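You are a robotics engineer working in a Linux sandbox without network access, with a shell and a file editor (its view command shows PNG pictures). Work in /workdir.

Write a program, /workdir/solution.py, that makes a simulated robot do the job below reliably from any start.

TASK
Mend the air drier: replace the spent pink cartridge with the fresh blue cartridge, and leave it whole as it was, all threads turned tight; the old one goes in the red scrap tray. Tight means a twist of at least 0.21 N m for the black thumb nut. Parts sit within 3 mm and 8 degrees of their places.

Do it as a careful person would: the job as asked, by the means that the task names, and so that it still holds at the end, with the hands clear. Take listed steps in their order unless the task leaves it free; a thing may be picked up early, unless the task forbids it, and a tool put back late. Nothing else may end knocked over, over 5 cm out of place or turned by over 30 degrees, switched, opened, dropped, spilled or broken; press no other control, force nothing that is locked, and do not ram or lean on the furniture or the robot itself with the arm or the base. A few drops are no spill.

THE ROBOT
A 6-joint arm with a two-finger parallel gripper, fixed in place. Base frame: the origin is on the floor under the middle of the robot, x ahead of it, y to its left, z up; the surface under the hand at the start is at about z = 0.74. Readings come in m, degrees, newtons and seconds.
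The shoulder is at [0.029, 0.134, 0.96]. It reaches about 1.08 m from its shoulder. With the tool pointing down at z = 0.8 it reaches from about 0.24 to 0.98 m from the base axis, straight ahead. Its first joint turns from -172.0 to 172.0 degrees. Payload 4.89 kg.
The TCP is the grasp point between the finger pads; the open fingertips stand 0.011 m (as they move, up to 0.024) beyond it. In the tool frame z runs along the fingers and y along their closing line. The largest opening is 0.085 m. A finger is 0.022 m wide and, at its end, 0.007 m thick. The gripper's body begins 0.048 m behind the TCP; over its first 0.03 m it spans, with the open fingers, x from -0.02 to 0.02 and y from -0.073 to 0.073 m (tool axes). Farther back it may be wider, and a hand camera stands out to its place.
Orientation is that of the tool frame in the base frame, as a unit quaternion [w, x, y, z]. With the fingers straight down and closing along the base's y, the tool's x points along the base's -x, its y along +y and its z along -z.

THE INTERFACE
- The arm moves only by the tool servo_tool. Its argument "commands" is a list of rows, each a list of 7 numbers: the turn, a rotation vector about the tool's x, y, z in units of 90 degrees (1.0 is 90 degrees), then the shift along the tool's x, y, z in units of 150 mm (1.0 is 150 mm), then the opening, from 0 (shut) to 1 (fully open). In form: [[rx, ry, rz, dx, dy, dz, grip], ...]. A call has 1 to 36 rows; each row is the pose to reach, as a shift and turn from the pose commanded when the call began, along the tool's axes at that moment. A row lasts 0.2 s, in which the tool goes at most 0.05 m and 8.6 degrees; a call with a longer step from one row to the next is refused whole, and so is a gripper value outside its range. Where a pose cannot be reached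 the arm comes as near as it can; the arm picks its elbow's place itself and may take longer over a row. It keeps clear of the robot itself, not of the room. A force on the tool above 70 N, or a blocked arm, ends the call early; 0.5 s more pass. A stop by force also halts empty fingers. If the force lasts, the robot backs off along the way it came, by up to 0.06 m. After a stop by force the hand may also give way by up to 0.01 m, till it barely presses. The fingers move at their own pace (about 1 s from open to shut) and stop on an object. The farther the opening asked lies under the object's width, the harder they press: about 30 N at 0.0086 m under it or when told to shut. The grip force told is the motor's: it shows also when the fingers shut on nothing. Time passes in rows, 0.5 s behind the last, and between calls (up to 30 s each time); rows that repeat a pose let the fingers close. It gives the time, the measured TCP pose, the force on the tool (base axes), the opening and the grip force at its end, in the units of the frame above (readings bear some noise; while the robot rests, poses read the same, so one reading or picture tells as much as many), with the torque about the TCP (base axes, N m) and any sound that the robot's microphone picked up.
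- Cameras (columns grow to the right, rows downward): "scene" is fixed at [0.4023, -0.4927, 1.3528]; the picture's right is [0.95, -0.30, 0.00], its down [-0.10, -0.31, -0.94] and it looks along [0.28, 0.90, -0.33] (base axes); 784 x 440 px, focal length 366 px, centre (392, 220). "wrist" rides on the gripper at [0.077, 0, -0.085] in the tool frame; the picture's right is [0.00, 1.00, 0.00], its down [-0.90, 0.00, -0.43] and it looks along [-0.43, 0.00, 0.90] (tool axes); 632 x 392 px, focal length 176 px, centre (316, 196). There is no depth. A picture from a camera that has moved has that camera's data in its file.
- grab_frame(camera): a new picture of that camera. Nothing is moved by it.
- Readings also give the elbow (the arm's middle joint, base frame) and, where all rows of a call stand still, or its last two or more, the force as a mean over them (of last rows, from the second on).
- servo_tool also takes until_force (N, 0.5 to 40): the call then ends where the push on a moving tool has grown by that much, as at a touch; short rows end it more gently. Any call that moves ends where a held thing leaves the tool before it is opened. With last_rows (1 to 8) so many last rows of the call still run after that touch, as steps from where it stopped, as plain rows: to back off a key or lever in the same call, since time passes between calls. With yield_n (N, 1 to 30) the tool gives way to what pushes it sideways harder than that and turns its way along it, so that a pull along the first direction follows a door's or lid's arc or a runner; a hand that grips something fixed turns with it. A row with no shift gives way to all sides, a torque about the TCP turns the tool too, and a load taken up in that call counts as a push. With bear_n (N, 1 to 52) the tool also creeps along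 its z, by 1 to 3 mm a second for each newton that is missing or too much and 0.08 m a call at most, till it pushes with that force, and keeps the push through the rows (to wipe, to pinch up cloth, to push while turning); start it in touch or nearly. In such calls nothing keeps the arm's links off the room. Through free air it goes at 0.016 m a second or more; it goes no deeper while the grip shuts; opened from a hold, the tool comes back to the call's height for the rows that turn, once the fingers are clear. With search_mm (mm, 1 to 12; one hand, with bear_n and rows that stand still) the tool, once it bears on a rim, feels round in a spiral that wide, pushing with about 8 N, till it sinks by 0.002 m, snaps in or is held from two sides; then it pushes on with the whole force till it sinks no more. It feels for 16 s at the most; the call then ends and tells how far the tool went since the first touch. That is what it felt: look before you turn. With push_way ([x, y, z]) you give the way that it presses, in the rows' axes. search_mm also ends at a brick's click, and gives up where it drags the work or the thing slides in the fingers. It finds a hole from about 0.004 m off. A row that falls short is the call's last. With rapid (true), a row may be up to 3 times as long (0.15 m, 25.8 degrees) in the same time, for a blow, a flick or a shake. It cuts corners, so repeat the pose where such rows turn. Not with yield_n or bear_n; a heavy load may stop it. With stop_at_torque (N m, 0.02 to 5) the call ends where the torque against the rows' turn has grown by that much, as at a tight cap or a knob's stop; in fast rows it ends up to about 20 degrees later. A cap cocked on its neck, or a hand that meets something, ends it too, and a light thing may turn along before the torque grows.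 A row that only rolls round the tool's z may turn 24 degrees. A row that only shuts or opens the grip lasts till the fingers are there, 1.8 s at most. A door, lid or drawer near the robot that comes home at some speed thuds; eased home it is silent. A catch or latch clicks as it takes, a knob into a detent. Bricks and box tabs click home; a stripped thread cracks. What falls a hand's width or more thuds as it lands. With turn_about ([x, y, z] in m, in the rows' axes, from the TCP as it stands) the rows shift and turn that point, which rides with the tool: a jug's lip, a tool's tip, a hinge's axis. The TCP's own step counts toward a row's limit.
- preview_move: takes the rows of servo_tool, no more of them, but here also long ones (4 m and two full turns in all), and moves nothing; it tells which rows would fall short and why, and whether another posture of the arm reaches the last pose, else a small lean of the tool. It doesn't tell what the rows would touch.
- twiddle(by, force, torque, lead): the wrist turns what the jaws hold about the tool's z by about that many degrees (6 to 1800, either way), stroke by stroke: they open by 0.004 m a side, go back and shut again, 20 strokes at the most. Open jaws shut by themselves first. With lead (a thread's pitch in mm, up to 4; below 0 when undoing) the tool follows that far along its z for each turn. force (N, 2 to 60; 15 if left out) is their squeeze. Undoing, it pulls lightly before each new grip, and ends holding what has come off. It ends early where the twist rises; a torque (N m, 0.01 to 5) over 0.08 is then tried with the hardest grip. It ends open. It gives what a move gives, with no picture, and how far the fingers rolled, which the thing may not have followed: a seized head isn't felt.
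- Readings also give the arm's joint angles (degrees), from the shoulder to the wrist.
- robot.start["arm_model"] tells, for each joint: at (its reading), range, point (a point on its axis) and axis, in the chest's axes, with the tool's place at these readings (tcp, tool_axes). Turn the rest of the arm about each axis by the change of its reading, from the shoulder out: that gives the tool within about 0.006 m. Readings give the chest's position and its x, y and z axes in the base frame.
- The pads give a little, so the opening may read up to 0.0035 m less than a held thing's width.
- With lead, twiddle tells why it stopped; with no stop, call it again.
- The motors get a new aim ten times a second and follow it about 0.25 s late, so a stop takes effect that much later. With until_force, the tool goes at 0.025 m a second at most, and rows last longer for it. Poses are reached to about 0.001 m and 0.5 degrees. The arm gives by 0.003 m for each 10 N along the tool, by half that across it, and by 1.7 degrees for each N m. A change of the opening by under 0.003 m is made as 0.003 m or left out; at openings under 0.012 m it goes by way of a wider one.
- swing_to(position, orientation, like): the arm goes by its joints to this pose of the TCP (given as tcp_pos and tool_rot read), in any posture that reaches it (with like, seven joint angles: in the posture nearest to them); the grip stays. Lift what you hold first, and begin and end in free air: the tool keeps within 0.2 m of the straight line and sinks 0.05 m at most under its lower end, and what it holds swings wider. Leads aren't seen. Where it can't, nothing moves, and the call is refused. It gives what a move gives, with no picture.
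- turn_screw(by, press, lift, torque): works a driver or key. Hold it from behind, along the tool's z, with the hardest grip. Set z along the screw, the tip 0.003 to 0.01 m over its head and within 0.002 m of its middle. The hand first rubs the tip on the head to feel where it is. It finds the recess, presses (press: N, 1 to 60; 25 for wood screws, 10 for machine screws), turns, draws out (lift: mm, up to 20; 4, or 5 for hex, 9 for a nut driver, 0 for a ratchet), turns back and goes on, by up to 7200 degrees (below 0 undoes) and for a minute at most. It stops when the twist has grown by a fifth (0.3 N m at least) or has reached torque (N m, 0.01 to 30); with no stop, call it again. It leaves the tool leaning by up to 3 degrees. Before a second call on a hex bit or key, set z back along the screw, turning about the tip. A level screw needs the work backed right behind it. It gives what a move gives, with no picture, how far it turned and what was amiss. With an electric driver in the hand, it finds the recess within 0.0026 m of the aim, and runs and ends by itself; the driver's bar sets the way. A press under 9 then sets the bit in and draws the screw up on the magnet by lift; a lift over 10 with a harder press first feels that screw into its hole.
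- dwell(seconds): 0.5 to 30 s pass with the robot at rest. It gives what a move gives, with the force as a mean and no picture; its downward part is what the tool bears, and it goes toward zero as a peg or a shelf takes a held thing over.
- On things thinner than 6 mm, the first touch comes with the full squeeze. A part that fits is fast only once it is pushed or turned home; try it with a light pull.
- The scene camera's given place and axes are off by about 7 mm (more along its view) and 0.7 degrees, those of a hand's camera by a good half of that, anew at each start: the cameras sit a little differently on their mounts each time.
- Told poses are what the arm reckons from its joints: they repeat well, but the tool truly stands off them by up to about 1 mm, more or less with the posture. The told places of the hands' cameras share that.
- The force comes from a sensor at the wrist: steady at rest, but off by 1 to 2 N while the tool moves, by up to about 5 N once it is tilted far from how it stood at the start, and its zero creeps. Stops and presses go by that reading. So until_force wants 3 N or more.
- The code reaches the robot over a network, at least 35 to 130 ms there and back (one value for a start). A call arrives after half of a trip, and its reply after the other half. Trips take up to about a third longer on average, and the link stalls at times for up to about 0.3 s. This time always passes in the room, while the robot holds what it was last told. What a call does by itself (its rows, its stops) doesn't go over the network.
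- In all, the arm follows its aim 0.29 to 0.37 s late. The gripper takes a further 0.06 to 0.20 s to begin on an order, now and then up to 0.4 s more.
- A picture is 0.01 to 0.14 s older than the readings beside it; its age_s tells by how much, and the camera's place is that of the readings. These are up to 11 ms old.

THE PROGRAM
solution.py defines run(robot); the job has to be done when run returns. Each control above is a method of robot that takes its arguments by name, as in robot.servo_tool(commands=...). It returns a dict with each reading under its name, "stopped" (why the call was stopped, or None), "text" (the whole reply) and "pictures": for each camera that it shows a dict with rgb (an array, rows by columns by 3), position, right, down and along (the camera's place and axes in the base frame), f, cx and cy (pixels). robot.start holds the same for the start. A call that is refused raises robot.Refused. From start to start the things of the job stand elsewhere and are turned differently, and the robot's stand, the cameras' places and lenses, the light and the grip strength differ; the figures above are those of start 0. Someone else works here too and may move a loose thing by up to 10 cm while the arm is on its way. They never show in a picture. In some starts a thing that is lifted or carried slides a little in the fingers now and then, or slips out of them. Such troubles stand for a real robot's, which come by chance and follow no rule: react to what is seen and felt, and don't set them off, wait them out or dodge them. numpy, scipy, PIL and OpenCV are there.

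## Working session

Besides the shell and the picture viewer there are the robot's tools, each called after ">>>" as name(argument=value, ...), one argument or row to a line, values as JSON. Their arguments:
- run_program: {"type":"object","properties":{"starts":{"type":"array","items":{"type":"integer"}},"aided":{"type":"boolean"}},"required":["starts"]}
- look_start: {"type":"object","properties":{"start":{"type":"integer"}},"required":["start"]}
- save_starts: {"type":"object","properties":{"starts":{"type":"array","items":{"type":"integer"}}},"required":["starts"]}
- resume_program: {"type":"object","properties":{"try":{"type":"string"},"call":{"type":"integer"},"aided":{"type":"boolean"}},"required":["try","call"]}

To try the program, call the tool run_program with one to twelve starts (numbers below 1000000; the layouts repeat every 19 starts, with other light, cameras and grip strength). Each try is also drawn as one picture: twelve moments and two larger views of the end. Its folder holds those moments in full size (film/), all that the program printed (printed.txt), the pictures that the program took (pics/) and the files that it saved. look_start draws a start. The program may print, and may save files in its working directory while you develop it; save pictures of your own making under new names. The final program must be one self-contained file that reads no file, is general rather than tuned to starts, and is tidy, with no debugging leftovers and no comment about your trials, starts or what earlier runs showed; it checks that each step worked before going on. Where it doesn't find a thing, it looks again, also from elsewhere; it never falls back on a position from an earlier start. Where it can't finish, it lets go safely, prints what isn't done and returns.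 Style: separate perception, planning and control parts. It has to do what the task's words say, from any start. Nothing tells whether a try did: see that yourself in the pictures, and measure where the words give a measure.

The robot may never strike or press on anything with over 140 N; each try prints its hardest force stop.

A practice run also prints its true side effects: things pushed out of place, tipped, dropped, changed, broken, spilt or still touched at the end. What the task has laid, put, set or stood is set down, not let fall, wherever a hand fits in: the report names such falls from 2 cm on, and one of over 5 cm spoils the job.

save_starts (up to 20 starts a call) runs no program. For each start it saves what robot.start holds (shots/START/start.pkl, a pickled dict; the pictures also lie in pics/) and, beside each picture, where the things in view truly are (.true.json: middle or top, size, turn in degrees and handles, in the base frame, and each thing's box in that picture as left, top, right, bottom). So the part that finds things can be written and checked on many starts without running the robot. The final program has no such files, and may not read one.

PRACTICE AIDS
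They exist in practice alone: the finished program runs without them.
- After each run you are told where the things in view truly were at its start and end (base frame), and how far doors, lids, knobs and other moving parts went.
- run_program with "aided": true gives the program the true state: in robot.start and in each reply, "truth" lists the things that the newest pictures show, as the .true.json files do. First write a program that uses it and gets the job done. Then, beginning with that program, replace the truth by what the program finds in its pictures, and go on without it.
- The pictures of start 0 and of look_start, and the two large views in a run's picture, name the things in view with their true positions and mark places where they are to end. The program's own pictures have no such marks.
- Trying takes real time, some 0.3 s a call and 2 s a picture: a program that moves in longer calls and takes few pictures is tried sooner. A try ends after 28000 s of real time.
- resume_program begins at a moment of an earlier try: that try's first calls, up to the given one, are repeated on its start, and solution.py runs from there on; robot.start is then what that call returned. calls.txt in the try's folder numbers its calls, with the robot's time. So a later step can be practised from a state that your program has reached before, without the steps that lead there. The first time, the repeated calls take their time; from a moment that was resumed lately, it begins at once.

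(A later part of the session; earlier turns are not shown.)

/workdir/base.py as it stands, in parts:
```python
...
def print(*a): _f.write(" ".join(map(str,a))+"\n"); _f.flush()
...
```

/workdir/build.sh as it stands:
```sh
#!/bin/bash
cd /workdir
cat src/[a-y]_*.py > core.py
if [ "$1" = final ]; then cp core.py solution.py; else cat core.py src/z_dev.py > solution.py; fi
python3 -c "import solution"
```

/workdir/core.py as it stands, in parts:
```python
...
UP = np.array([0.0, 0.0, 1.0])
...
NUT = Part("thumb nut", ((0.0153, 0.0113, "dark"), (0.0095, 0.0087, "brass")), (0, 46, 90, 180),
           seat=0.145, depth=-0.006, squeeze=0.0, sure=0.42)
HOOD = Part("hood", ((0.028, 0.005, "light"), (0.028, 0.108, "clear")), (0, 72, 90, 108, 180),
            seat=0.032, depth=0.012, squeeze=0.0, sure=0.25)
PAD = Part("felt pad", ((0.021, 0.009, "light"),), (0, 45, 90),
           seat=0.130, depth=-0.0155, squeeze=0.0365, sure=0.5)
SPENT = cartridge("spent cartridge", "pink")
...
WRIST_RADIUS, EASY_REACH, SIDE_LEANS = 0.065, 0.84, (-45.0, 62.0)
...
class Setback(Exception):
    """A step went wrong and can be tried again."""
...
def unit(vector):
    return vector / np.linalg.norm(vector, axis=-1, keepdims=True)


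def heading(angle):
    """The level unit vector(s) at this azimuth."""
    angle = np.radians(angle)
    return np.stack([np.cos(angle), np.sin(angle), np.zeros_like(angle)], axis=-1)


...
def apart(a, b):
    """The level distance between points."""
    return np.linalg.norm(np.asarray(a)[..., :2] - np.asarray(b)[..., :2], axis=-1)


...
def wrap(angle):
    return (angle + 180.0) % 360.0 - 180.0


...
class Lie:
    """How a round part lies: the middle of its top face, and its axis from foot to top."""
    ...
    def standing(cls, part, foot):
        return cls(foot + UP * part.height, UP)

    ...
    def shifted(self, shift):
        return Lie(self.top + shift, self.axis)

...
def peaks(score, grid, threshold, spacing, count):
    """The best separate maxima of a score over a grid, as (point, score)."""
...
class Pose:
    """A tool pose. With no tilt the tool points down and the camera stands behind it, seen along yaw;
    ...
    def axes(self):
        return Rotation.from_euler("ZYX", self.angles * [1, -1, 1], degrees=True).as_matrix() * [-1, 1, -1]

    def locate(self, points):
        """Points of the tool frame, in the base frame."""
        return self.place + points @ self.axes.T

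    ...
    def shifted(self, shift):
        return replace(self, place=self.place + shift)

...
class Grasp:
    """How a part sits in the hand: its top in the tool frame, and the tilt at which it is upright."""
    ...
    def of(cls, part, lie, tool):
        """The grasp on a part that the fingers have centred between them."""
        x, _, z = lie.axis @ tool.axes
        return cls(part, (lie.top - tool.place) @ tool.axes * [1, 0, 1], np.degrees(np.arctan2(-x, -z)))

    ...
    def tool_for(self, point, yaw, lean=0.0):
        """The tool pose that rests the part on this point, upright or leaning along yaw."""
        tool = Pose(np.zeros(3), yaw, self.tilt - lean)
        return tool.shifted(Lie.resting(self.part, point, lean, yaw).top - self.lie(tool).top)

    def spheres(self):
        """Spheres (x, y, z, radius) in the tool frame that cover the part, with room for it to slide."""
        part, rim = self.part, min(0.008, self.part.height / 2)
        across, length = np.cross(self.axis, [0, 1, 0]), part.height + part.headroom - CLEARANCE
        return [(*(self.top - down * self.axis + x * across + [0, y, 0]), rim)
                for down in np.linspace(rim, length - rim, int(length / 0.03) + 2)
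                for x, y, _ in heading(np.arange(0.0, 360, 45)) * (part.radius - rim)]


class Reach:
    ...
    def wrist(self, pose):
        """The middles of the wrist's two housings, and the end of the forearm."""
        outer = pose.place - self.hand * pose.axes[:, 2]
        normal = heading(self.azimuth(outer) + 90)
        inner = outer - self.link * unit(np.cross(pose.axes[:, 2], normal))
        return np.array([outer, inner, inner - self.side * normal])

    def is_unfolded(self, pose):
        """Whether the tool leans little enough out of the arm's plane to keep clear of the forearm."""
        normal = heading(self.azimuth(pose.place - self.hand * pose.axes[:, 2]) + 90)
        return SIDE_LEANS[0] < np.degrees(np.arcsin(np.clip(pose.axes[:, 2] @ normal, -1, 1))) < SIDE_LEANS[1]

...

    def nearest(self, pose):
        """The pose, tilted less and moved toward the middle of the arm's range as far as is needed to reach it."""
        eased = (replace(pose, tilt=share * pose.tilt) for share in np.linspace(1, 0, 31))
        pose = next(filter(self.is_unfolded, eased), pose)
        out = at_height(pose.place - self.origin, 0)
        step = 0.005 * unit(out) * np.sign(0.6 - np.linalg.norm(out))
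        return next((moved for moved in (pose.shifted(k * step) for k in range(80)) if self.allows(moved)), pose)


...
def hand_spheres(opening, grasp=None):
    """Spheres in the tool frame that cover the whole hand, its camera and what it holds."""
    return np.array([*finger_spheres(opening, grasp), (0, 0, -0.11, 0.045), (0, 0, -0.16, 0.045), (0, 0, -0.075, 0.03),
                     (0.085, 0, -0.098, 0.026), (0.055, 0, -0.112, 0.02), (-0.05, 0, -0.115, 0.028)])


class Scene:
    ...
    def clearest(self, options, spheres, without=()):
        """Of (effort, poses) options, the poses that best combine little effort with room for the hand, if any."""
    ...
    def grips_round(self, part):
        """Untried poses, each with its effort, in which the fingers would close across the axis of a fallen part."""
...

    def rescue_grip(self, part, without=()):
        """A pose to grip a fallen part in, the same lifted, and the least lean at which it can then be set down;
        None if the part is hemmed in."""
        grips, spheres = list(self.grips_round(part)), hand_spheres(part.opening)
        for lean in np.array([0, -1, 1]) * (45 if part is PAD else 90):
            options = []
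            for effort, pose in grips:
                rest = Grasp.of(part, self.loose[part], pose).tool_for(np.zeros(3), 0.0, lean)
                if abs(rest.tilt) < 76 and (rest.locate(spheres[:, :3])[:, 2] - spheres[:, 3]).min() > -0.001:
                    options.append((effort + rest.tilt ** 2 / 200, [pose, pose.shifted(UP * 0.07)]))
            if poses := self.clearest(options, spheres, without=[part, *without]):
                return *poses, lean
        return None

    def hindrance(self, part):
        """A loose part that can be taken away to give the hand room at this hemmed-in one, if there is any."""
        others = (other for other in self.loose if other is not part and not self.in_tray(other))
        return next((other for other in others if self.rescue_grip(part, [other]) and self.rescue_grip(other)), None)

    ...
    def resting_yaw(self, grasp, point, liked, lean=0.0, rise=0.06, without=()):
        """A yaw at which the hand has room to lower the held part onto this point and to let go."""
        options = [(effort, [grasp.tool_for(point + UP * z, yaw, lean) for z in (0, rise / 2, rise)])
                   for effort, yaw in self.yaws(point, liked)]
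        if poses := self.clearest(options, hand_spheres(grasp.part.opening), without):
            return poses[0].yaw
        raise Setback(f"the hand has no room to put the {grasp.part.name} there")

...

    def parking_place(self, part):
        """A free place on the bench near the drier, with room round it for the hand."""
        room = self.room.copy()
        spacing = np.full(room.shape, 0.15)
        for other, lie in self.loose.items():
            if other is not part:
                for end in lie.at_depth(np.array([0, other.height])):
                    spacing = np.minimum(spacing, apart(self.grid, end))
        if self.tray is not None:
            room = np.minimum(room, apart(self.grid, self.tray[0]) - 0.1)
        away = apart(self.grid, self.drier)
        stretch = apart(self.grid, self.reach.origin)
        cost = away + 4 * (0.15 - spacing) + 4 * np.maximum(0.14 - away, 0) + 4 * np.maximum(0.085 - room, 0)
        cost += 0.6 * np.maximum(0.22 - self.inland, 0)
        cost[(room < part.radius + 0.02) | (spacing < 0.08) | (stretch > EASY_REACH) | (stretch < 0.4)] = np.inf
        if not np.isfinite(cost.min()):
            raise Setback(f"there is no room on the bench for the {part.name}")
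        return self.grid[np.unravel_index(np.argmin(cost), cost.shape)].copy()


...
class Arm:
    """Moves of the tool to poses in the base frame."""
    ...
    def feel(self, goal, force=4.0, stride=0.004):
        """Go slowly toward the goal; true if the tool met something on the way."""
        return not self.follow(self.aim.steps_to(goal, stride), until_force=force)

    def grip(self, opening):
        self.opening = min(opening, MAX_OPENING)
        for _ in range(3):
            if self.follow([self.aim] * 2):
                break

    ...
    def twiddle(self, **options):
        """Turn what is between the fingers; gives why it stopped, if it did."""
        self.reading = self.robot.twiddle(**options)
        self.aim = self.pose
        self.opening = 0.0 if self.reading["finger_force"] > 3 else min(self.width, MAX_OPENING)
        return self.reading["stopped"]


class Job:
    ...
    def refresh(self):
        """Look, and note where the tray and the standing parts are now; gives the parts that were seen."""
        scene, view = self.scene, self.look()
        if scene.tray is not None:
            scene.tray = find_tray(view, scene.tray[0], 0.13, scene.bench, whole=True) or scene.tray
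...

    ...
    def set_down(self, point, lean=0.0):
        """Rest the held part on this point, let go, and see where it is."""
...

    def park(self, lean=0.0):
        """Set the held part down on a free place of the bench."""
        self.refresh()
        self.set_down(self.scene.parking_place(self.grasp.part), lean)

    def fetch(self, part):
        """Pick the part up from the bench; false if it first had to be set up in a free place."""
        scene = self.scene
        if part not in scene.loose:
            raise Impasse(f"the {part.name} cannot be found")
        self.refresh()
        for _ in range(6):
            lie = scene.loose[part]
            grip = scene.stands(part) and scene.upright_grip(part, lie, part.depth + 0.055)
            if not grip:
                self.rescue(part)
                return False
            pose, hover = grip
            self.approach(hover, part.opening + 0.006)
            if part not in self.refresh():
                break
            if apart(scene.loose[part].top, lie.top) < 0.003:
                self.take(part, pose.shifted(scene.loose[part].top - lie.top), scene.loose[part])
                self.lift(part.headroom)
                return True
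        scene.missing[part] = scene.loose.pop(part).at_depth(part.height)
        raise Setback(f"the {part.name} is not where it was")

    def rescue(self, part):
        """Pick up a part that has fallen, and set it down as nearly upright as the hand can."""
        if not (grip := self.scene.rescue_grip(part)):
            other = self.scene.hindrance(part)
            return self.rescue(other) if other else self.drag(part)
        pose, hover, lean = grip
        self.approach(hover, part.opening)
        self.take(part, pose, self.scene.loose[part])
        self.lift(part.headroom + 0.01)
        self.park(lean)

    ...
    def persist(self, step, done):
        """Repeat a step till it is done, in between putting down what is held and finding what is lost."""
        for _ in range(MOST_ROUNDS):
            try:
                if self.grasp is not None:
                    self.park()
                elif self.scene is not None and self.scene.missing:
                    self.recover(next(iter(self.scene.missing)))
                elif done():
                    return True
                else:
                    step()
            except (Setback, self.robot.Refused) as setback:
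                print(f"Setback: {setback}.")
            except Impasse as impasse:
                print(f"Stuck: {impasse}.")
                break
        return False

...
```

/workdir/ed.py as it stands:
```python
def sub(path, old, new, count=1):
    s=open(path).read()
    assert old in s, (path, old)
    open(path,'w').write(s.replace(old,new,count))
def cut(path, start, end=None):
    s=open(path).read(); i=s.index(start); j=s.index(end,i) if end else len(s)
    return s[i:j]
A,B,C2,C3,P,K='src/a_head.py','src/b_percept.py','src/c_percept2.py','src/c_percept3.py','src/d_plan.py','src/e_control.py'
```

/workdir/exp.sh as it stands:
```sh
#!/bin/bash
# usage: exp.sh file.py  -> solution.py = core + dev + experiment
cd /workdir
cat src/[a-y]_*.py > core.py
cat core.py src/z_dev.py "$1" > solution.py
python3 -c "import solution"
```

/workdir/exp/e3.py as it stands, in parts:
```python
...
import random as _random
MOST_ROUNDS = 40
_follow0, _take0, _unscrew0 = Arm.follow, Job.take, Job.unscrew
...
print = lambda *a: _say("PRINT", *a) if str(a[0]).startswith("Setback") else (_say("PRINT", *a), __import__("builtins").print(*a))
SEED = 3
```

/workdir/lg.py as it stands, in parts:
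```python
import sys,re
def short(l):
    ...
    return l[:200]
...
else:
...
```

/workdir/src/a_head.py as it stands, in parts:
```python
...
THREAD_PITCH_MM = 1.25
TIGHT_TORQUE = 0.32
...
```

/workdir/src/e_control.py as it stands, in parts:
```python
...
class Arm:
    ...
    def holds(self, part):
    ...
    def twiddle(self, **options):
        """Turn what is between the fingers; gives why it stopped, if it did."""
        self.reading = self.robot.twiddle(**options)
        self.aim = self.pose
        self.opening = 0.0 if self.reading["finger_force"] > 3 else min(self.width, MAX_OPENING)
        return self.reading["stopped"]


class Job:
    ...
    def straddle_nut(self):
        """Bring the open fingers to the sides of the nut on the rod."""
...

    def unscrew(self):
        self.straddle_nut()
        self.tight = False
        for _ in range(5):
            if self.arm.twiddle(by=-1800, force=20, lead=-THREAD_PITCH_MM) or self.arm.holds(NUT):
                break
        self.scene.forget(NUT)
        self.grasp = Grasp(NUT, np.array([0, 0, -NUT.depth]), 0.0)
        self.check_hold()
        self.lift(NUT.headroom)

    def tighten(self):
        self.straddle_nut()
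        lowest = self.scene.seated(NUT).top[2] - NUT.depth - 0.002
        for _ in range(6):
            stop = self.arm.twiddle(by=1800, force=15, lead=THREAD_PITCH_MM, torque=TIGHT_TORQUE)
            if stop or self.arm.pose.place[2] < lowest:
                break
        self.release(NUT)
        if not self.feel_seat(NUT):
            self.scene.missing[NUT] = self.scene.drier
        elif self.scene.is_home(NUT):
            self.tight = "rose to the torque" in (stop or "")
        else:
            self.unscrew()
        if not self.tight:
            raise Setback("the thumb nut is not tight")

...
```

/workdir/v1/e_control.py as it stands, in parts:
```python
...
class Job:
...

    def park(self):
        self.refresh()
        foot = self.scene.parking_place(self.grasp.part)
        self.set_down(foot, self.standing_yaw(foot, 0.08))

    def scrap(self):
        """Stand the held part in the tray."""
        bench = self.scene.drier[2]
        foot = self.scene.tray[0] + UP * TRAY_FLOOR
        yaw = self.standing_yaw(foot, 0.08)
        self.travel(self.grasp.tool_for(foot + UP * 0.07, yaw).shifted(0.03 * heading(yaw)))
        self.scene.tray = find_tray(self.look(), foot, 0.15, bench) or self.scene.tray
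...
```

>>> resume_program(
  try="030_start50022",
  call=70,
)

```text
start 50022: the program ran to its end; ended at 601 s after 100 calls; force stops 0; side effects: none; picture: runs/036_start50022/film.png
truly, at the start (base frame, m): red bowl seal middle [0.798, -0.218, 0.77], turned -135.0 degrees; felt pad middle [0.798, -0.218, 0.781], turned -135.0 degrees; fresh blue cartridge middle [0.925, -0.216, 0.782], turned 43.0 degrees; clear drier hood middle [0.798, -0.218, 0.828], turned -135.0 degrees; black thumb nut middle [0.798, -0.218, 0.895], turned -135.0 degrees; spent pink cartridge middle [0.798, -0.218, 0.828], turned -135.0 degrees; drier scrap top [0.607, -0.437, 0.744], turned -132.0 degrees
truly, at the end (base frame, m): red bowl seal middle [0.798, -0.218, 0.77], turned -135.0 degrees; felt pad middle [0.798, -0.218, 0.781], turned -135.0 degrees; fresh blue cartridge middle [0.925, -0.216, 0.782], turned 43.0 degrees; felt pad middle [0.789, -0.363, 0.744], turned -134.0 degrees; clear drier hood middle [0.633, -0.238, 0.797], turned -135.0 degrees; black thumb nut middle [0.812, -0.048, 0.75], turned 17.0 degrees; spent pink cartridge middle [0.598, -0.438, 0.786], turned 33.0 degrees; drier scrap top [0.6, -0.44, 0.744], turned -133.0 degrees
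The drier is mended.
```

```bash
cd /workdir && sed -i 's/^SEED = 3/SEED = 4/' exp/e3.py && sed -i 's/^MOST_ROUNDS = 40/MOST_ROUNDS = 50/' exp/e3.py && ./exp.sh exp/e3.py && cat drops.py
```

```text
import sys,glob,re,ast,numpy as np
SH={"thumb nut":"nut","hood":"hood","felt pad":"pad","spent cartridge":"pink","fresh cartridge":"blue"}
for d in sorted(sum((glob.glob('runs/'+p) for p in sys.argv[1:]),[]),key=lambda s:(s[:8],int(s.split('start')[1]))):
    L=open(d+'/dev.txt').read().split('\n'); dr=np.array(re.search(r'drier \[(.*?)\]','\n'.join(L[-3:]))[1].split(),float)
    print(d[5:]); last={}; out=[]; n=0
    for l in L:
        m=re.match(r'(\d+) ',l)
        if m: n=int(m[1])
        if l.startswith('      T'):
            for a,c,t in ast.literal_eval(l[8:]):
                c=np.array(c)-dr
                if a=='pad' and np.hypot(*c[:2])<.004 and abs(c[2]-.041)<.003: continue
                last[a]=(c,t)
        elif l.startswith('DROP'):
            m=re.match(r'DROP (.*?) \[(.*?)\]',l); p=np.array(m[2].split(),float)*1000
            out.append(f"\n  {n} DROP {SH[m[1]]} r{np.hypot(*p[:2]):.0f} h{p[2]:.0f}"); dp=p
        elif l.startswith('FOUND'):
            name=SH[re.match(r'FOUND (thumb nut|hood|felt pad|\w+ cartridge)',l)[1]]
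            c,t=last.get(name,(np.zeros(3),None))
            m=re.search(r'array\(\[(.*?)\]\), (\d+)',l)
            if ' rod ' in l: s=f"rod"
            elif m: s=f"e{np.linalg.norm(np.array(m[1].split(','),float)-dr-c)*1000:.0f}/{m[2]}"
            else: s="NONE"
            if s!='rod': s=f"{name}(r{np.hypot(*c[:2])*1000:.0f} z{c[2]*1000:.0f} t{t}):"+s
            if not out or out[-1]!=s: out.append(s)
        elif l.startswith(('SETBACK','PRINT Stuck')) and 'has left' not in l:
            s='['+re.sub(r'\b(the|is|SETBACK|PRINT) ','',l)[:40]+']'
            if s not in out[-4:]: out.append(s)
        elif 'drag>feel' in l and out[-1]!='DRAG': out.append('DRAG')
    print(' '.join(out)[1:1500])
```

>>> run_program(
  starts=[0,1,2,3,4,5,6,7,8,9],
  aided=true,
)

```text
start 0: the program ran to its end; ended at 986 s after 302 calls; force stops 0; side effects: none; picture: runs/037_start0/film.png
truly, at the start (base frame, m): red bowl seal middle [0.668, 0.41, 0.77], turned -90.0 degrees; fresh blue cartridge middle [0.562, 0.534, 0.782], turned 79.0 degrees; clear drier hood middle [0.668, 0.41, 0.828], turned -90.0 degrees; black thumb nut middle [0.668, 0.41, 0.895], turned -90.0 degrees; spent pink cartridge middle [0.668, 0.41, 0.828], turned -90.0 degrees; drier scrap top [0.688, 0.12, 0.744], turned -87.0 degrees
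truly, at the end (base frame, m): red bowl seal middle [0.668, 0.41, 0.77], turned -90.0 degrees; felt pad middle [0.668, 0.41, 0.781], turned -90.0 degrees; fresh blue cartridge middle [0.668, 0.41, 0.828], turned 79.0 degrees; clear drier hood middle [0.669, 0.41, 0.828], turned -90.0 degrees; black thumb nut middle [0.668, 0.41, 0.895], turned -131.0 degrees; spent pink cartridge middle [0.689, 0.118, 0.786], turned -90.0 degrees; drier scrap top [0.688, 0.117, 0.744], turned -86.0 degrees; leaflet middle [0.87, 0.489, 0.873], turned -85.0 degrees; red scrap tray middle [0.688, 0.117, 0.755], turned -86.0 degrees
The drier is mended.

start 1: the program ran to its end; ended at 791 s after 214 calls; force stops 0; side effects: none; picture: runs/037_start1/film.png
truly, at the start (base frame, m): red bowl seal middle [0.798, -0.218, 0.77], turned -135.0 degrees; felt pad middle [0.798, -0.218, 0.781], turned -135.0 degrees; fresh blue cartridge middle [0.698, -0.264, 0.782], turned -25.0 degrees; felt pad middle [0.798, -0.218, 0.874], turned -135.0 degrees; clear drier hood middle [0.798, -0.218, 0.828], turned -135.0 degrees; black thumb nut middle [0.798, -0.218, 0.895], turned -135.0 degrees; spent pink cartridge middle [0.798, -0.218, 0.828], turned -135.0 degrees; drier scrap top [0.607, -0.437, 0.744], turned -132.0 degrees; red scrap tray middle [0.607, -0.437, 0.755], turned -132.0 degrees
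truly, at the end (base frame, m): red bowl seal middle [0.798, -0.218, 0.77], turned -135.0 degrees; felt pad middle [0.797, -0.218, 0.781], turned -135.0 degrees; fresh blue cartridge middle [0.798, -0.217, 0.828], turned -111.0 degrees; felt pad middle [0.788, -0.141, 0.757], turned -133.0 degrees; clear drier hood middle [0.861, -0.138, 0.782], turned -162.0 degrees; black thumb nut middle [0.769, -0.141, 0.75], turned -120.0 degrees; spent pink cartridge middle [0.606, -0.438, 0.786], turned -134.0 degrees; drier scrap top [0.607, -0.437, 0.744], turned -132.0 degrees
Stuck: the felt pad cannot be found.
Not done: fit the felt pad; fit the hood; fit the thumb nut.

start 2: the program ran to its end; ended at 987 s after 284 calls; force stops 0; side effects: none; picture: runs/037_start2/film.png
truly, at the start (base frame, m): red bowl seal middle [0.618, 0.41, 0.77], turned -90.0 degrees; fresh blue cartridge middle [0.582, 0.551, 0.782], turned 160.0 degrees; clear drier hood middle [0.618, 0.41, 0.828], turned -90.0 degrees; black thumb nut middle [0.618, 0.41, 0.895], turned -90.0 degrees; spent pink cartridge middle [0.618, 0.41, 0.828], turned -90.0 degrees; drier scrap top [0.638, 0.12, 0.744], turned -87.0 degrees
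truly, at the end (base frame, m): red bowl seal middle [0.619, 0.41, 0.77], turned -90.0 degrees; fresh blue cartridge middle [0.618, 0.411, 0.828], turned 160.0 degrees; clear drier hood middle [0.618, 0.41, 0.828], turned -90.0 degrees; black thumb nut middle [0.618, 0.41, 0.895], turned -144.0 degrees; spent pink cartridge middle [0.638, 0.123, 0.786], turned -90.0 degrees; drier scrap top [0.638, 0.12, 0.744], turned -87.0 degrees; red scrap tray middle [0.638, 0.12, 0.755], turned -87.0 degrees
The drier is mended.

start 3: the program ran to its end; ended at 2371 s after 446 calls; force stops 0; side effects: none; picture: runs/037_start3/film.png
truly, at the start (base frame, m): red bowl seal middle [0.868, -0.288, 0.77], turned -135.0 degrees; fresh blue cartridge middle [0.794, -0.395, 0.782], turned -114.0 degrees; clear drier hood middle [0.868, -0.288, 0.828], turned -135.0 degrees; black thumb nut middle [0.868, -0.288, 0.895], turned -135.0 degrees; spent pink cartridge middle [0.868, -0.288, 0.828], turned -135.0 degrees; drier scrap top [0.677, -0.508, 0.744], turned -132.0 degrees
truly, at the end (base frame, m): red bowl seal middle [0.868, -0.289, 0.77], turned -135.0 degrees; fresh blue cartridge middle [0.794, -0.395, 0.782], turned -114.0 degrees; clear drier hood middle [0.868, -0.289, 0.828], turned -135.0 degrees; black thumb nut middle [0.868, -0.288, 0.902], turned 17.0 degrees; spent pink cartridge middle [0.868, -0.288, 0.828], turned -135.0 degrees; drier scrap top [0.677, -0.508, 0.744], turned -132.0 degrees
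Stuck: the hood is not free to come off.
Stuck: the felt pad is not free to come off.
Stuck: the spent cartridge is not free to come off.
Stuck: the spent cartridge is still on the rod.
Not done: take the thumb nut off; take the hood off; take the felt pad off; put the spent cartridge in the tray; fit the fresh cartridge; fit the felt pad; fit the hood; fit the thumb nut.

start 4: the program ran to its end; ended at 1007 s after 275 calls; force stops 0; side effects: none; picture: runs/037_start4/film.png
truly, at the start (base frame, m): red bowl seal middle [0.833, -0.253, 0.77], turned -135.0 degrees; fresh blue cartridge middle [0.671, -0.314, 0.782], turned -104.0 degrees; clear drier hood middle [0.833, -0.253, 0.828], turned -135.0 degrees; black thumb nut middle [0.833, -0.253, 0.895], turned -135.0 degrees; spent pink cartridge middle [0.833, -0.253, 0.828], turned -135.0 degrees; drier scrap top [0.642, -0.472, 0.744], turned -132.0 degrees
truly, at the end (base frame, m): red bowl seal middle [0.832, -0.253, 0.77], turned -135.0 degrees; fresh blue cartridge middle [0.833, -0.254, 0.828], turned -104.0 degrees; clear drier hood middle [0.832, -0.254, 0.828], turned 49.0 degrees; black thumb nut middle [0.833, -0.253, 0.895], turned -47.0 degrees; spent pink cartridge middle [0.639, -0.475, 0.786], turned -125.0 degrees; drier scrap top [0.642, -0.472, 0.744], turned -132.0 degrees
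The drier is mended.

start 5: the program ran to its end; ended at 864 s after 215 calls; force stops 0; side effects: none; picture: runs/037_start5/film.png
truly, at the start (base frame, m): red bowl seal middle [0.324, 0.762, 0.77], turned -45.0 degrees; fresh blue cartridge middle [0.109, 0.945, 0.782], turned 123.0 degrees; clear drier hood middle [0.324, 0.762, 0.828], turned -45.0 degrees; black thumb nut middle [0.324, 0.762, 0.895], turned -45.0 degrees; spent pink cartridge middle [0.324, 0.762, 0.828], turned -45.0 degrees; drier scrap top [0.543, 0.571, 0.744], turned -42.0 degrees
truly, at the end (base frame, m): red bowl seal middle [0.324, 0.762, 0.77], turned -45.0 degrees; fresh blue cartridge middle [0.324, 0.762, 0.828], turned 123.0 degrees; clear drier hood middle [0.325, 0.763, 0.828], turned -46.0 degrees; black thumb nut middle [0.324, 0.762, 0.895], turned 58.0 degrees; spent pink cartridge middle [0.544, 0.571, 0.786], turned -43.0 degrees; drier scrap top [0.543, 0.571, 0.744], turned -42.0 degrees; leaflet middle [0.436, 0.931, 0.873], turned -57.0 degrees
The drier is mended.

start 6: the program ran to its end; ended at 1156 s after 346 calls; force stops 0; side effects: none; picture: runs/037_start6/film.png
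truly, at the start (base frame, m): red bowl seal middle [0.727, -0.218, 0.77], turned -135.0 degrees; fresh blue cartridge middle [0.726, -0.096, 0.782], turned 125.0 degrees; clear drier hood middle [0.727, -0.218, 0.828], turned -135.0 degrees; black thumb nut middle [0.727, -0.218, 0.895], turned -135.0 degrees; spent pink cartridge middle [0.727, -0.218, 0.828], turned -135.0 degrees; drier scrap top [0.536, -0.437, 0.744], turned -132.0 degrees; red scrap tray middle [0.536, -0.437, 0.755], turned -132.0 degrees
truly, at the end (base frame, m): red bowl seal middle [0.728, -0.218, 0.77], turned -135.0 degrees; fresh blue cartridge middle [0.727, -0.218, 0.828], turned 125.0 degrees; clear drier hood middle [0.727, -0.217, 0.828], turned -134.0 degrees; black thumb nut middle [0.727, -0.218, 0.895], turned -83.0 degrees; spent pink cartridge middle [0.535, -0.438, 0.786], turned -132.0 degrees; drier scrap top [0.536, -0.437, 0.744], turned -132.0 degrees
The drier is mended.

start 7: the program ran to its end; ended at 592 s after 199 calls; force stops 0; side effects: none; picture: runs/037_start7/film.png
truly, at the start (base frame, m): red bowl seal middle [0.833, -0.324, 0.77], turned -135.0 degrees; fresh blue cartridge middle [0.942, -0.204, 0.782], turned -76.0 degrees; clear drier hood middle [0.833, -0.324, 0.828], turned -135.0 degrees; black thumb nut middle [0.833, -0.324, 0.895], turned -135.0 degrees; spent pink cartridge middle [0.833, -0.324, 0.828], turned -135.0 degrees; drier scrap top [0.642, -0.543, 0.744], turned -132.0 degrees
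truly, at the end (base frame, m): red bowl seal middle [0.833, -0.324, 0.77], turned -135.0 degrees; felt pad middle [0.834, -0.323, 0.781], turned -135.0 degrees; fresh blue cartridge middle [0.781, -0.498, 0.761], turned -99.0 degrees; felt pad middle [0.831, -0.201, 0.744], turned -133.0 degrees; clear drier hood middle [0.713, -0.243, 0.768], turned -167.0 degrees; black thumb nut middle [0.789, -0.258, 0.75], turned -152.0 degrees; spent pink cartridge middle [0.641, -0.544, 0.786], turned -134.0 degrees; drier scrap top [0.642, -0.543, 0.744], turned -132.0 degrees
Not done: fit the fresh cartridge; fit the felt pad; fit the hood; fit the thumb nut.

start 8: the program ran to its end; ended at 1012 s after 307 calls; force stops 0; side effects: none; picture: runs/037_start8/film.png
truly, at the start (base frame, m): red bowl seal middle [0.727, -0.288, 0.77], turned -135.0 degrees; fresh blue cartridge middle [0.735, -0.094, 0.782], turned 174.0 degrees; clear drier hood middle [0.727, -0.288, 0.828], turned -135.0 degrees; black thumb nut middle [0.727, -0.288, 0.895], turned -135.0 degrees; spent pink cartridge middle [0.727, -0.288, 0.828], turned -135.0 degrees; drier scrap top [0.536, -0.508, 0.744], turned -132.0 degrees
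truly, at the end (base frame, m): red bowl seal middle [0.727, -0.289, 0.77], turned -135.0 degrees; fresh blue cartridge middle [0.726, -0.288, 0.828], turned 174.0 degrees; clear drier hood middle [0.728, -0.289, 0.828], turned -135.0 degrees; black thumb nut middle [0.727, -0.288, 0.895], turned 148.0 degrees; spent pink cartridge middle [0.534, -0.508, 0.786], turned -136.0 degrees; drier scrap top [0.536, -0.508, 0.744], turned -132.0 degrees
The drier is mended.

start 9: the program ran to its end; ended at 962 s after 293 calls; force stops 0; side effects: drier bowl on the floor; picture: runs/037_start9/film.png
truly, at the start (base frame, m): red bowl seal middle [0.762, -0.253, 0.77], turned -135.0 degrees; fresh blue cartridge middle [0.932, -0.158, 0.782], turned 161.0 degrees; clear drier hood middle [0.762, -0.253, 0.828], turned -135.0 degrees; black thumb nut middle [0.762, -0.253, 0.895], turned -135.0 degrees; spent pink cartridge middle [0.762, -0.253, 0.828], turned -135.0 degrees; drier scrap top [0.571, -0.472, 0.744], turned -132.0 degrees
truly, at the end (base frame, m): red bowl seal middle [0.762, -0.253, 0.77], turned -135.0 degrees; fresh blue cartridge middle [0.762, -0.253, 0.828], turned 122.0 degrees; felt pad middle [0.762, -0.253, 0.874], turned -134.0 degrees; clear drier hood middle [1.02, 0.514, 0.028], turned 74.0 degrees; black thumb nut middle [0.638, -0.237, 0.75], turned -118.0 degrees; spent pink cartridge middle [0.569, -0.477, 0.786], turned 38.0 degrees; drier scrap top [0.568, -0.476, 0.744], turned -132.0 degrees
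Stuck: the hood cannot be found.
Not done: fit the hood; fit the thumb nut.
```

```bash
cd /workdir && python3 drops.py '037_start1' '037_start3' '037_start7' '037_start9' | cut -c1-700; grep -c "" runs/037_start7/dev.txt; grep "PRINT" runs/037_start7/dev.txt | sort | uniq -c;  grep "PRINT" runs/037_start3/dev.txt | sort | uniq -c; grep -h "out of reach\|run into itself\|did not get there" runs/037_*/dev.txt | cut -c1-200 | head
```

```text
037_start1
  25 DROP nut r133 h35 nut(r81 z10 t180):e1/176 
  48 DROP hood r127 h54 hood(r73 z62 t35):e12/47 
  125 DROP pad r82 h145 pad(r77 z17 t136):NONE 
  177 DROP pink r0 h125 rod 
  205 DROP blue r0 h193 rod [Stuck: felt pad cannot be found.]
037_start3
  23 DROP nut r0 h180 rod [Stuck: hood not free to come off.] [Stuck: felt pad not free to come off.] [Stuck: spent cartridge not free to come ] [Stuck: spent cartridge still on rod.]
037_start7
  25 DROP nut r93 h151 nut(r79 z9 t180):e2/176 
  48 DROP hood r126 h60 hood(r144 z27 t90):e1/91 
  71 DROP pad r133 h32 pad(r123 z3 t0):e2/2 
  92 DROP pink r0 h154 rod 
  120 DROP blue r0 h193 blue(r185 z20 t90):e1/89 [hand has no room to put fresh cartridge ]
037_start9
  25 DROP nut r110 h81 nut(r125 z10 t180):e1/177 
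  48 DROP hood r43 h195 hood(r808 z-712 t90):NONE 
  113 DROP pad r100 h115 pad(r90 z4 t0):e2/1 
  135 DROP pink r77 h164 pink(r182 z36 t116):e2/63 
  191 DROP blue r30 h195 blue(r278 z21 t90):e2/90 blue(r151 z21 t90):e1/90 [Stuck: hood cannot be found.]
353
      1 PRINT Not done: fit the fresh cartridge; fit the felt pad; fit the hood; fit the thumb nut.
      1 PRINT Setback: the felt pad has left the fingers.
      1 PRINT Setback: the fresh cartridge has left the fingers.
     48 PRINT Setback: the hand has no room to put the fresh cartridge there.
      1 PRINT Setback: the hood has left the fingers.
      1 PRINT Setback: the spent cartridge has left the fingers.
      1 PRINT Setback: the thumb nut has left the fingers.
      1 PRINT Not done: take the thumb nut off; take the hood off; take the felt pad off; put the spent cartridge in the tray; fit the fresh cartridge; fit the felt pad; fit the hood; fit the thumb nut.
     25 PRINT Setback: the thumb nut has left the fingers.
      1 PRINT Stuck: the felt pad is not free to come off.
      1 PRINT Stuck: the hood is not free to come off.
      1 PRINT Stuck: the spent cartridge is not free to come off.
      1 PRINT Stuck: the spent cartridge is still on the rod.
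```

```bash
cd /workdir && python3 lg.py 037_start3 19 52 | grep -v "SCENE" | cut -c1-230; echo; python3 lg.py 037_start7 138 150 | cut -c1-260 | head -24
```

```text
19 t=36.1 unscrew>straddle_nut>feel>>_servo .8691 -.2873 .9115 -28.6 .1 .1 F -.1 .4 .4 w .0531 .0
20 t=104.4 _take_off>unscrew>twiddle .869 -.2868 .9154 120.6 -.4 .4 F .55 .14 -.05 w .0476 .1 fingers rolled: -870.0 | strokes: 6
 T hood .868 -.289 .828 0 nut .868 -.288 .898 0
21 t=168.5 _take_off>unscrew>twiddle .8689 -.2865 .9178 120.8 -.5 -.1 F .89 -.1 -.81 w .0471 .1 fingers rolled: -720.0 | strokes: 5
 T nut .868 -.288 .9 0
22 t=229.2 _take_off>unscrew>twiddle .8693 -.2874 .926 120.8 -.2 -.6 F .3 -.5 -.9 w .0315 30.6 fingers rolled: -720.0 | strokes: 5 | stopped: it has come off its thread and is still held
 T nut .869 -.289 .909 1
23 t=230.9 take_off>unscrew>lift>carry .8689 -.2873 .9465 120.8 -.3 -.7 F .4 .1 -.1 w .0363 .1
 T nut .868 -.288 .902 0
DROP thumb nut . -. .18
24 t=232.5 unscrew>lift>>_servo .8689 -.2873 .9465 120.8 -.3 -.7 F .49 .25 -.26 w .0103 .0
25 t=234.1 check_hold>release>grip>>_servo .869 -.2872 .9465 120.8 -.3 -.7 F .45 .24 -.29 w .0524 .0
26 t=236.0 release>lift>>_servo .869 -.2872 .9954 120.8 -.3 -.7 F .1 .1 .4 w .0524 .1
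SETBACK the thumb nut has left the fingers
PRINT Setback: the thumb nut has left the fingers.
27 t=243.8 approach>travel>>_servo .8699 -.2559 1.0457 -128.4 .2 -.2 F -.12 .43 -.18 w .0524 .1
28 t=245.5 study>approach>grip>>_servo .8698 -.2559 1.0457 -128.4 .2 -.2 F -.13 .55 -.31 w .0851 .0
29 _recover>recover>search_hood>study>look PIC wrist
30 t=249.4 approach>travel>>_servo .8411 -.2716 1.0454 -28.6 -.1 -.1 F .2 -.33 .07 w .0851 .0
31 _recover>recover>search_hood>study>look PIC wrist
32 t=253.3 approach>travel>>_servo .8494 -.314 1.0448 71.6 -.1 -.1 F -.06 .42 .03 w .0851 .1
33 _recover>recover>search_hood>study>look PIC wrist
34 t=260.0 feel_seat>travel>>_servo .8691 -.2875 1.0279 -28.4 .1 .1 F .01 -.13 .11 w .0851 .1
35 t=262.1 feel_seat>feel_top>grip>>_servo .8691 -.2874 1.0279 -28.4 -. .1 F -.05 -.13 .16 w .0156 .0
36 t=269.2 feel_seat>feel_top>feel>>_servo .8688 -.2875 .9363 -28.4 -. . F .3 .1 .8 w .0156 .0 row 33: TOUCH
 T nut .868 -.289 .902 0
37 t=271.1 feel_seat>feel_top>move>>_servo .869 -.2865 1.0277 -28.4 .1 .1 F .7 -.3 -.1 w .0156 .1
 T nut .868 -.288 .902 0
FOUND thumb nut rod array .869 -.287 .903 0
38 t=273.3 approach>travel>>_servo .8694 -.2875 .9536 -28.4 .1 .1 F .57 .77 .0 w .0156 .1
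39 t=274.9 straddle_nut>approach>grip>>_servo .8694 -.2875 .9536 -28.6 .1 .1 F .56 .31 .01 w .0524 .0
40 t=277.4 unscrew>straddle_nut>feel>>_servo .8694 -.2873 .9192 -28.6 .1 .1 F -.3 -.3 .8 w .0524 .0
41 t=324.4 _take_off>unscrew>twiddle .8699 -.2878 .9194 -36.8 .1 .1 F .47 -.11 .67 w .0471 .0 fingers rolled: -152.0 | strokes: 6 | stopped: it turns too hard or the strokes slip at about .56 N m
42 t=325.7 check_hold>release>grip>>_servo .8699 -.2878 .9194 -36.8 .1 .1 F .46 -.09 .64 w .0524 .0
43 t=327.5 release>lift>>_servo .8702 -.2877 .9679 -36.8 .1 .1 F .6 .1 .2 w .0524 .0
SETBACK the thumb nut has left the fingers
PRINT Setback: the thumb nut has left the fingers.
44 t=331.1 approach>travel>>_servo .87 -.2558 1.0449 -128.5 .2 .2 F .75 .12 -.26 w .0524 .1
45 t=332.8 study>approach>grip>>_servo .87 -.2558 1.0448 -128.5 .2 .2 F .56 .16 -.4 w .0851 .2
46 _recover>recover>search_hood>study>look PIC wrist
47 t=336.7 approach>travel>>_servo .8402 -.2725 1.0452 -28.4 .1 .1 F .61 .02 -.01 w .0851 .1
48 _recover>recover>search_hood>study>look PIC wrist
49 t=340.6 approach>travel>>_servo .8498 -.3138 1.0456 71.3 .2 . F .08 .61 -.22 w .0851 .1
50 _recover>recover>search_hood>study>look PIC wrist
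51 t=347.6 feel_seat>travel>>_servo .8687 -.2872 1.0277 -28.4 -.1 .1 F .95 -.04 -.45 w .0851 .1
52 t=349.6 feel_seat>feel_top>grip>>_servo .8687 -.2872 1.0277 -28.4 -.1 .1 F .96 .02 -.47 w .0163 .1

138 t=547.1 approach>travel>>_servo .7393 -.4608 .957 -43.8 -.1 .3 F -.93 .24 .38 w .0851 .0
139 _recover>recover>search_bench>study>look PIC wrist
140 t=551.0 approach>travel>>_servo .7492 -.548 .9571 56.6 .1 .1 F -.7 .43 .37 w .0851 .0
141 _recover>recover>search_bench>study>look PIC wrist
FOUND fresh cartridge array .78 -.501 .762 89
142 assemble>fetch>refresh>look PIC wrist
143 t=555.7 rescue>approach>grip>>_servo .7492 -.548 .9571 56.6 .1 .1 F -.64 .38 .36 w .0642 .0
144 t=559.2 approach>travel>>_servo .7925 -.4988 .8414 -10.1 25.1 -.2 F -.99 .44 .54 w .0642 .0
145 t=563.5 rescue>take>feel>>_servo .7925 -.499 .7714 -10.1 25.1 -.2 F -1.3 .4 1.0 w .0642 .1
146 t=565.3 rescue>take>grip>>_servo .7925 -.4987 .7722 -10.1 25.1 -.2 F -1.2 .49 2.43 w .041 38.2
 T blue .781 -.497 .761 90
147 t=567.2 rescue>lift>>_servo .7926 -.4987 .8169 -10.1 25.1 -.2 F -1.1 1.5 .3 w .041 38.5
 T blue .781 -.497 .805 90
148 fetch>rescue>park>refresh>look PIC wrist
SETBACK the hand has no room to put the fresh cartridge there
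PRINT Setback: the hand has no room to put the fresh cartridge there.
149 _park>refresh>look PIC wrist
SETBACK the hand has no room to put the fresh cartridge there
PRINT Setback: the hand has no room to put the fresh cartridge there.
150 _park>refresh>look PIC wrist
SETBACK the hand has no room to put the fresh cartridge there
PRINT Setback: the hand has no room to put the fresh cartridge there.
```

```bash
cd /workdir && python3 - <<'E'
from ed import *
old=cut(P,'''    def is_unfolded(self, pose):''','''    def nearest(self, pose):''')
new='''    def wrist_allows(self, pose):
        """Whether the last joint is within its range, and the tool leans little enough to keep off the forearm."""
        outer, inner, _ = self.wrist(pose)
        azimuth, link = self.azimuth(outer), unit(outer - inner)
        last = np.degrees(np.arctan2(-pose.axes[:, 1] @ link, pose.axes[:, 1] @ np.cross(link, pose.axes[:, 2])))
        last = pose.yaw - azimuth + wrap(last - pose.yaw + azimuth)
        sideways = np.degrees(np.arcsin(np.clip(pose.axes[:, 2] @ heading(azimuth + 90), -1, 1)))
        return abs(last) < 168 and SIDE_LEANS[0] < sideways < SIDE_LEANS[1]

    def allows(self, pose):
        outer, _, forearm = self.wrist(pose)
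        return (np.linalg.norm(forearm - self.origin) < self.length - 0.005 and apart(outer, self.origin) > 0.33
                and abs(self.azimuth(outer)) < 165 and self.wrist_allows(pose))

'''
sub(P,old,new)
sub(P,"filter(self.is_unfolded, eased)","filter(self.wrist_allows, eased)")
sub(P,'''    def spheres(self):
        """Spheres (x''','''    def resting_leans(self):
        """The leans, upright first, at which the part can be set down with the hand clear of the bench."""
        spheres = hand_spheres(self.part.opening)
        for lean in np.array([0, -1, 1]) * (45 if self.part is PAD else 90):
            tool = self.tool_for(np.zeros(3), 0.0, lean)
            if abs(tool.tilt) < 76 and (tool.locate(spheres[:, :3])[:, 2] - spheres[:, 3]).min() > -0.001:
                yield lean

    def spheres(self):
        """Spheres (x''')
old=cut(P,'''    def rescue_grip(self''','''    def hindrance(self''')
new='''    def rescue_grip(self, part, without=()):
        """A pose to grip a fallen part in, and the same lifted; None if the part is hemmed in.
        Grips come first that let the part be set down upright."""
        options = {}
        for effort, pose in self.grips_round(part):
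            grasp = Grasp.of(part, self.loose[part], pose)
            for lean in grasp.resting_leans():
                option = effort + (grasp.tilt - lean) ** 2 / 200, [pose, pose.shifted(UP * 0.07)]
                options.setdefault((abs(lean), lean), []).append(option)
        grips = (self.clearest(options[key], hand_spheres(part.opening), [part, *without]) for key in sorted(options))
        return next(filter(None, grips), None)

'''
sub(P,old,new)
sub(P,'''    def parking_place(self, part):
        """A free place on the bench near the drier, with room round it for the hand."""''','''    def free_places(self, part):
        """Places on the bench for the part, best first: near the drier, with room round them for the hand."""''')
old=cut(P,'''        if not np.isfinite(cost.min()):''')
new='''        return [place for place, _ in peaks(-cost, self.grid, -np.inf, 0.05, 25)]

    def parking_place(self, grasp):
        """A free place at which the hand can set the held part down, and the lean that the part has there."""
        for lean, place in product(grasp.resting_leans(), self.free_places(grasp.part)):
            with suppress(Setback):
                self.resting_yaw(grasp, place, None, lean)
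                return place, lean
        raise Setback(f"there is no room on the bench for the {grasp.part.name}")

    def shun(self, place):
        self.room[apart(self.grid, place) < 0.04] = 0


'''
sub(P,old,new)
old=cut(K,'''    def park(self, lean=0.0):''','''    def fetch(self''')
new='''    def park(self):
        """Set the held part down on a free place of the bench, as nearly upright as the hand can."""
        self.refresh()
        place, lean = self.scene.parking_place(self.grasp)
        try:
            self.set_down(place, lean)
        finally:
            if self.grasp is not None:
                self.scene.shun(place)

'''
sub(K,old,new)
sub(K,'''"""Pick up a part that has fallen, and set it down as nearly upright as the hand can."""''','''"""Pick up a part that has fallen, and set it down in a free place."""''')
sub(K,"pose, hover, lean = grip","pose, hover = grip")
sub(K,"self.park(lean)","self.park()")
E
python3 - <<'E'
import pickle,sys
sys.path.insert(0,'/workdir')
import os; os.chdir('/workdir'); os.system('./build.sh final')
from core import *
# every normal grasp can be set down upright
for p in (NUT,HOOD,PAD,SPENT):
    for tilt in ((-30,0,30) if p.depth>0 else (0,)):
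        lie=Lie.standing(p,np.zeros(3)); g=Grasp.of(p,lie,Pose(lie.top-UP*p.depth,0.0,tilt)); print(p.name,tilt,[int(x) for x in g.resting_leans()], end=' | ')
E
cat > exp/e11.py <<'E'


def run(robot):
    arm = Arm(robot); out = []
    nut = lambda: [(t["centre"], t["yaw"], t["tilt"]) for t in robot.grab_frame(camera="wrist")["truth"] if "nut" in t["name"]]
    def say(tag): print(tag, nut(), np.round(arm.pose.place, 4), arm.width, arm.reading["ft_force"], arm.reading["stopped"], [l for l in arm.reading["text"].split("\n") if "rolled" in l or "heard" in l])
    say("start")
    arm.grip(0.0); say("gripped")
    arm.feel(arm.aim.shifted(UP * 0.03), force=8.0); say("pulled")
    if arm.reading["stopped"]:
        arm.grip(NUT.opening)
        arm.twiddle(by=360, force=15, lead=1.25, torque=0.32); say("forward")
        for k in range(3):
            s = arm.twiddle(by=-1800, force=20, lead=-1.25); say("back")
            if s: break
E
./exp.sh exp/e11.py; sed -n 38,42p runs/037_start3/calls.txt; grep -E "^(41|57|73) " runs/037_start3/dev.txt | cut -c1-300; grep -A1 "twiddle" runs/037_start3/dev.txt | grep -v twiddle | sed -n 1,14p
```

```text
thumb nut 0 [0] | hood -30 [0] | hood 0 [0] | hood 30 [0, 90] | felt pad 0 [0, -45, 45] | spent cartridge -30 [0] | spent cartridge 0 [0] | spent cartridge 30 [0, 90] | 38 273.3 s servo_tool
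39 274.9 s servo_tool
40 277.4 s servo_tool
41 324.4 s twiddle
42 325.7 s servo_tool
41 t=324.4 _persist>persist>take_off>unscrew>twiddle [0.8699, -0.2878, 0.9194] [-36.8   0.1   0.1] F [0.47, -0.11, 0.67] w 0.0471 0.0 fingers rolled: -152.0 | strokes: 6 | stopped: it turns too hard, or the strokes slip, at about 0.56 N m
57 t=364.9 unscrew>straddle_nut>feel>follow>_servo [0.8686, -0.2873, 0.919] [-28.4   0.1  -0.3] F [0.2, 0.8, 0.4] w 0.0524 0.0 
73 t=451.7 straddle_nut>approach>grip>follow>_servo [0.8696, -0.2876, 0.9536] [-28.1   0.    0. ] F [0.56, -0.71, -1.0] w 0.0529 0.1 
      T [('hood', (0.868, -0.289, 0.828), 0), ('nut', (0.868, -0.288, 0.898), 0)]
      T [('nut', (0.868, -0.288, 0.9), 0)]
      T [('nut', (0.869, -0.289, 0.909), 1)]
--
42 t=325.7 check_hold>release>grip>follow>_servo [0.8699, -0.2878, 0.9194] [-36.8   0.1   0.1] F [0.46, -0.09, 0.64] w 0.0524 0.0 
--
59 t=414.4 check_hold>release>grip>follow>_servo [0.8696, -0.2874, 0.92] [-36.1  -0.1  -0.1] F [0.51, 0.14, -0.21] w 0.0524 0.1 
--
76 t=501.6 check_hold>release>grip>follow>_servo [0.8691, -0.2871, 0.919] [-36.4   0.4  -0. ] F [1.02, -0.04, -0.48] w 0.0524 0.1 
--
93 t=589.5 check_hold>release>grip>follow>_servo [0.8696, -0.2875, 0.9188] [-23.3  -0.1   0.1] F [0.52, -0.32, -0.65] w 0.0524 0.1 
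--
110 t=677.3 check_hold>release>grip>follow>_servo [0.8693, -0.2872, 0.9199] [-36.4   0.1   0. ] F [0.21, 0.22, 0.04] w 0.0524 0.1 
--
```

>>> resume_program(
  try="037_start3",
  call=40,
  aided=true,
)

```text
start 3: the program ran to its end; ended at 350 s after 10 calls; force stops 0; side effects: drier nut is still touched; picture: runs/038_start3/film.png
truly, at the start (base frame, m): red bowl seal middle [0.868, -0.288, 0.77], turned -135.0 degrees; fresh blue cartridge middle [0.794, -0.395, 0.782], turned -114.0 degrees; clear drier hood middle [0.868, -0.288, 0.828], turned -135.0 degrees; black thumb nut middle [0.868, -0.288, 0.895], turned -135.0 degrees; spent pink cartridge middle [0.868, -0.288, 0.828], turned -135.0 degrees; drier scrap top [0.677, -0.508, 0.744], turned -132.0 degrees
truly, at the end (base frame, m): red bowl seal middle [0.868, -0.289, 0.77], turned -135.0 degrees; fresh blue cartridge middle [0.794, -0.395, 0.782], turned -114.0 degrees; clear drier hood middle [0.868, -0.289, 0.828], turned -135.0 degrees; black thumb nut middle [0.868, -0.288, 0.908], turned 170.0 degrees; spent pink cartridge middle [0.868, -0.288, 0.828], turned -135.0 degrees; drier scrap top [0.677, -0.508, 0.744], turned -132.0 degrees; leaflet middle [1.057, -0.47, 0.873], turned -147.0 degrees; red scrap tray middle [0.677, -0.508, 0.755], turned -132.0 degrees
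start [([0.868, -0.288, 0.902], 20.0, 0)] [ 0.8694 -0.2872  0.9192] 0.0524 [-0.3, -0.3, 0.8] None []
gripped [([0.868, -0.288, 0.902], 20.0, 0)] [ 0.8693 -0.2872  0.9189] 0.0315 [-0.2, -0.5, 0.9] None []
pulled [([0.868, -0.288, 0.902], 20.0, 0)] [ 0.8694 -0.2873  0.9188] 0.0315 [0.0, 0.6, 0.0] stopped in row 3: the force on the tool changed by as much as was asked; the commanded pose now lies on the row's line, as far along as the tool got []
forward [([0.868, -0.288, 0.901], 20.0, 0)] [ 0.8691 -0.2872  0.9176] 0.0476 [0.6, 0.2, 0.6] None ['fingers rolled: 360.0']
back [([0.868, -0.288, 0.908], 170.0, 0)] [ 0.8689 -0.287   0.9245] 0.0315 [0.4, 0.2, -0.6] it has come off its thread and is still held ['fingers rolled: -510.0']
```

```bash
cd /workdir && python3 - <<'E'
from ed import *
sub(K,'''    def unscrew(self):
        self.straddle_nut()
        self.tight = False
        for _ in range(5):
            if self.arm.twiddle(by=-1800, force=20, lead=-THREAD_PITCH_MM) or self.arm.holds(NUT):
                break
''','''    def unscrew(self):
        """Undo the nut and lift it off; where it binds, it gets one turn the other way first."""
        self.straddle_nut()
        self.tight = False
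        for _ in range(5):
            stop = self.arm.twiddle(by=-1800, force=20, lead=-THREAD_PITCH_MM)
            if "too hard" in stop:
                self.arm.twiddle(by=360, force=15, lead=THREAD_PITCH_MM, torque=TIGHT_TORQUE)
            elif stop or self.arm.holds(NUT):
                break
''')
sub(K,'''        return self.reading["stopped"]
''','''        return self.reading["stopped"] or ""
''')
sub(K,'''"rose to the torque" in (stop or "")''','''"rose to the torque" in stop''')
E
./exp.sh exp/e3.py; grep -h -o "twiddle.*stopped: .*" runs/0[23]*/dev.txt | sed -E 's/.*stopped: //; s/[0-9]+(\.[0-9]+)?/N/g' | sort | uniq -c
```

```text
     52 it has come off its thread and is still held
     25 it turns too hard, or the strokes slip, at about N N m
     21 the twist at the wrist rose to the torque asked for
```

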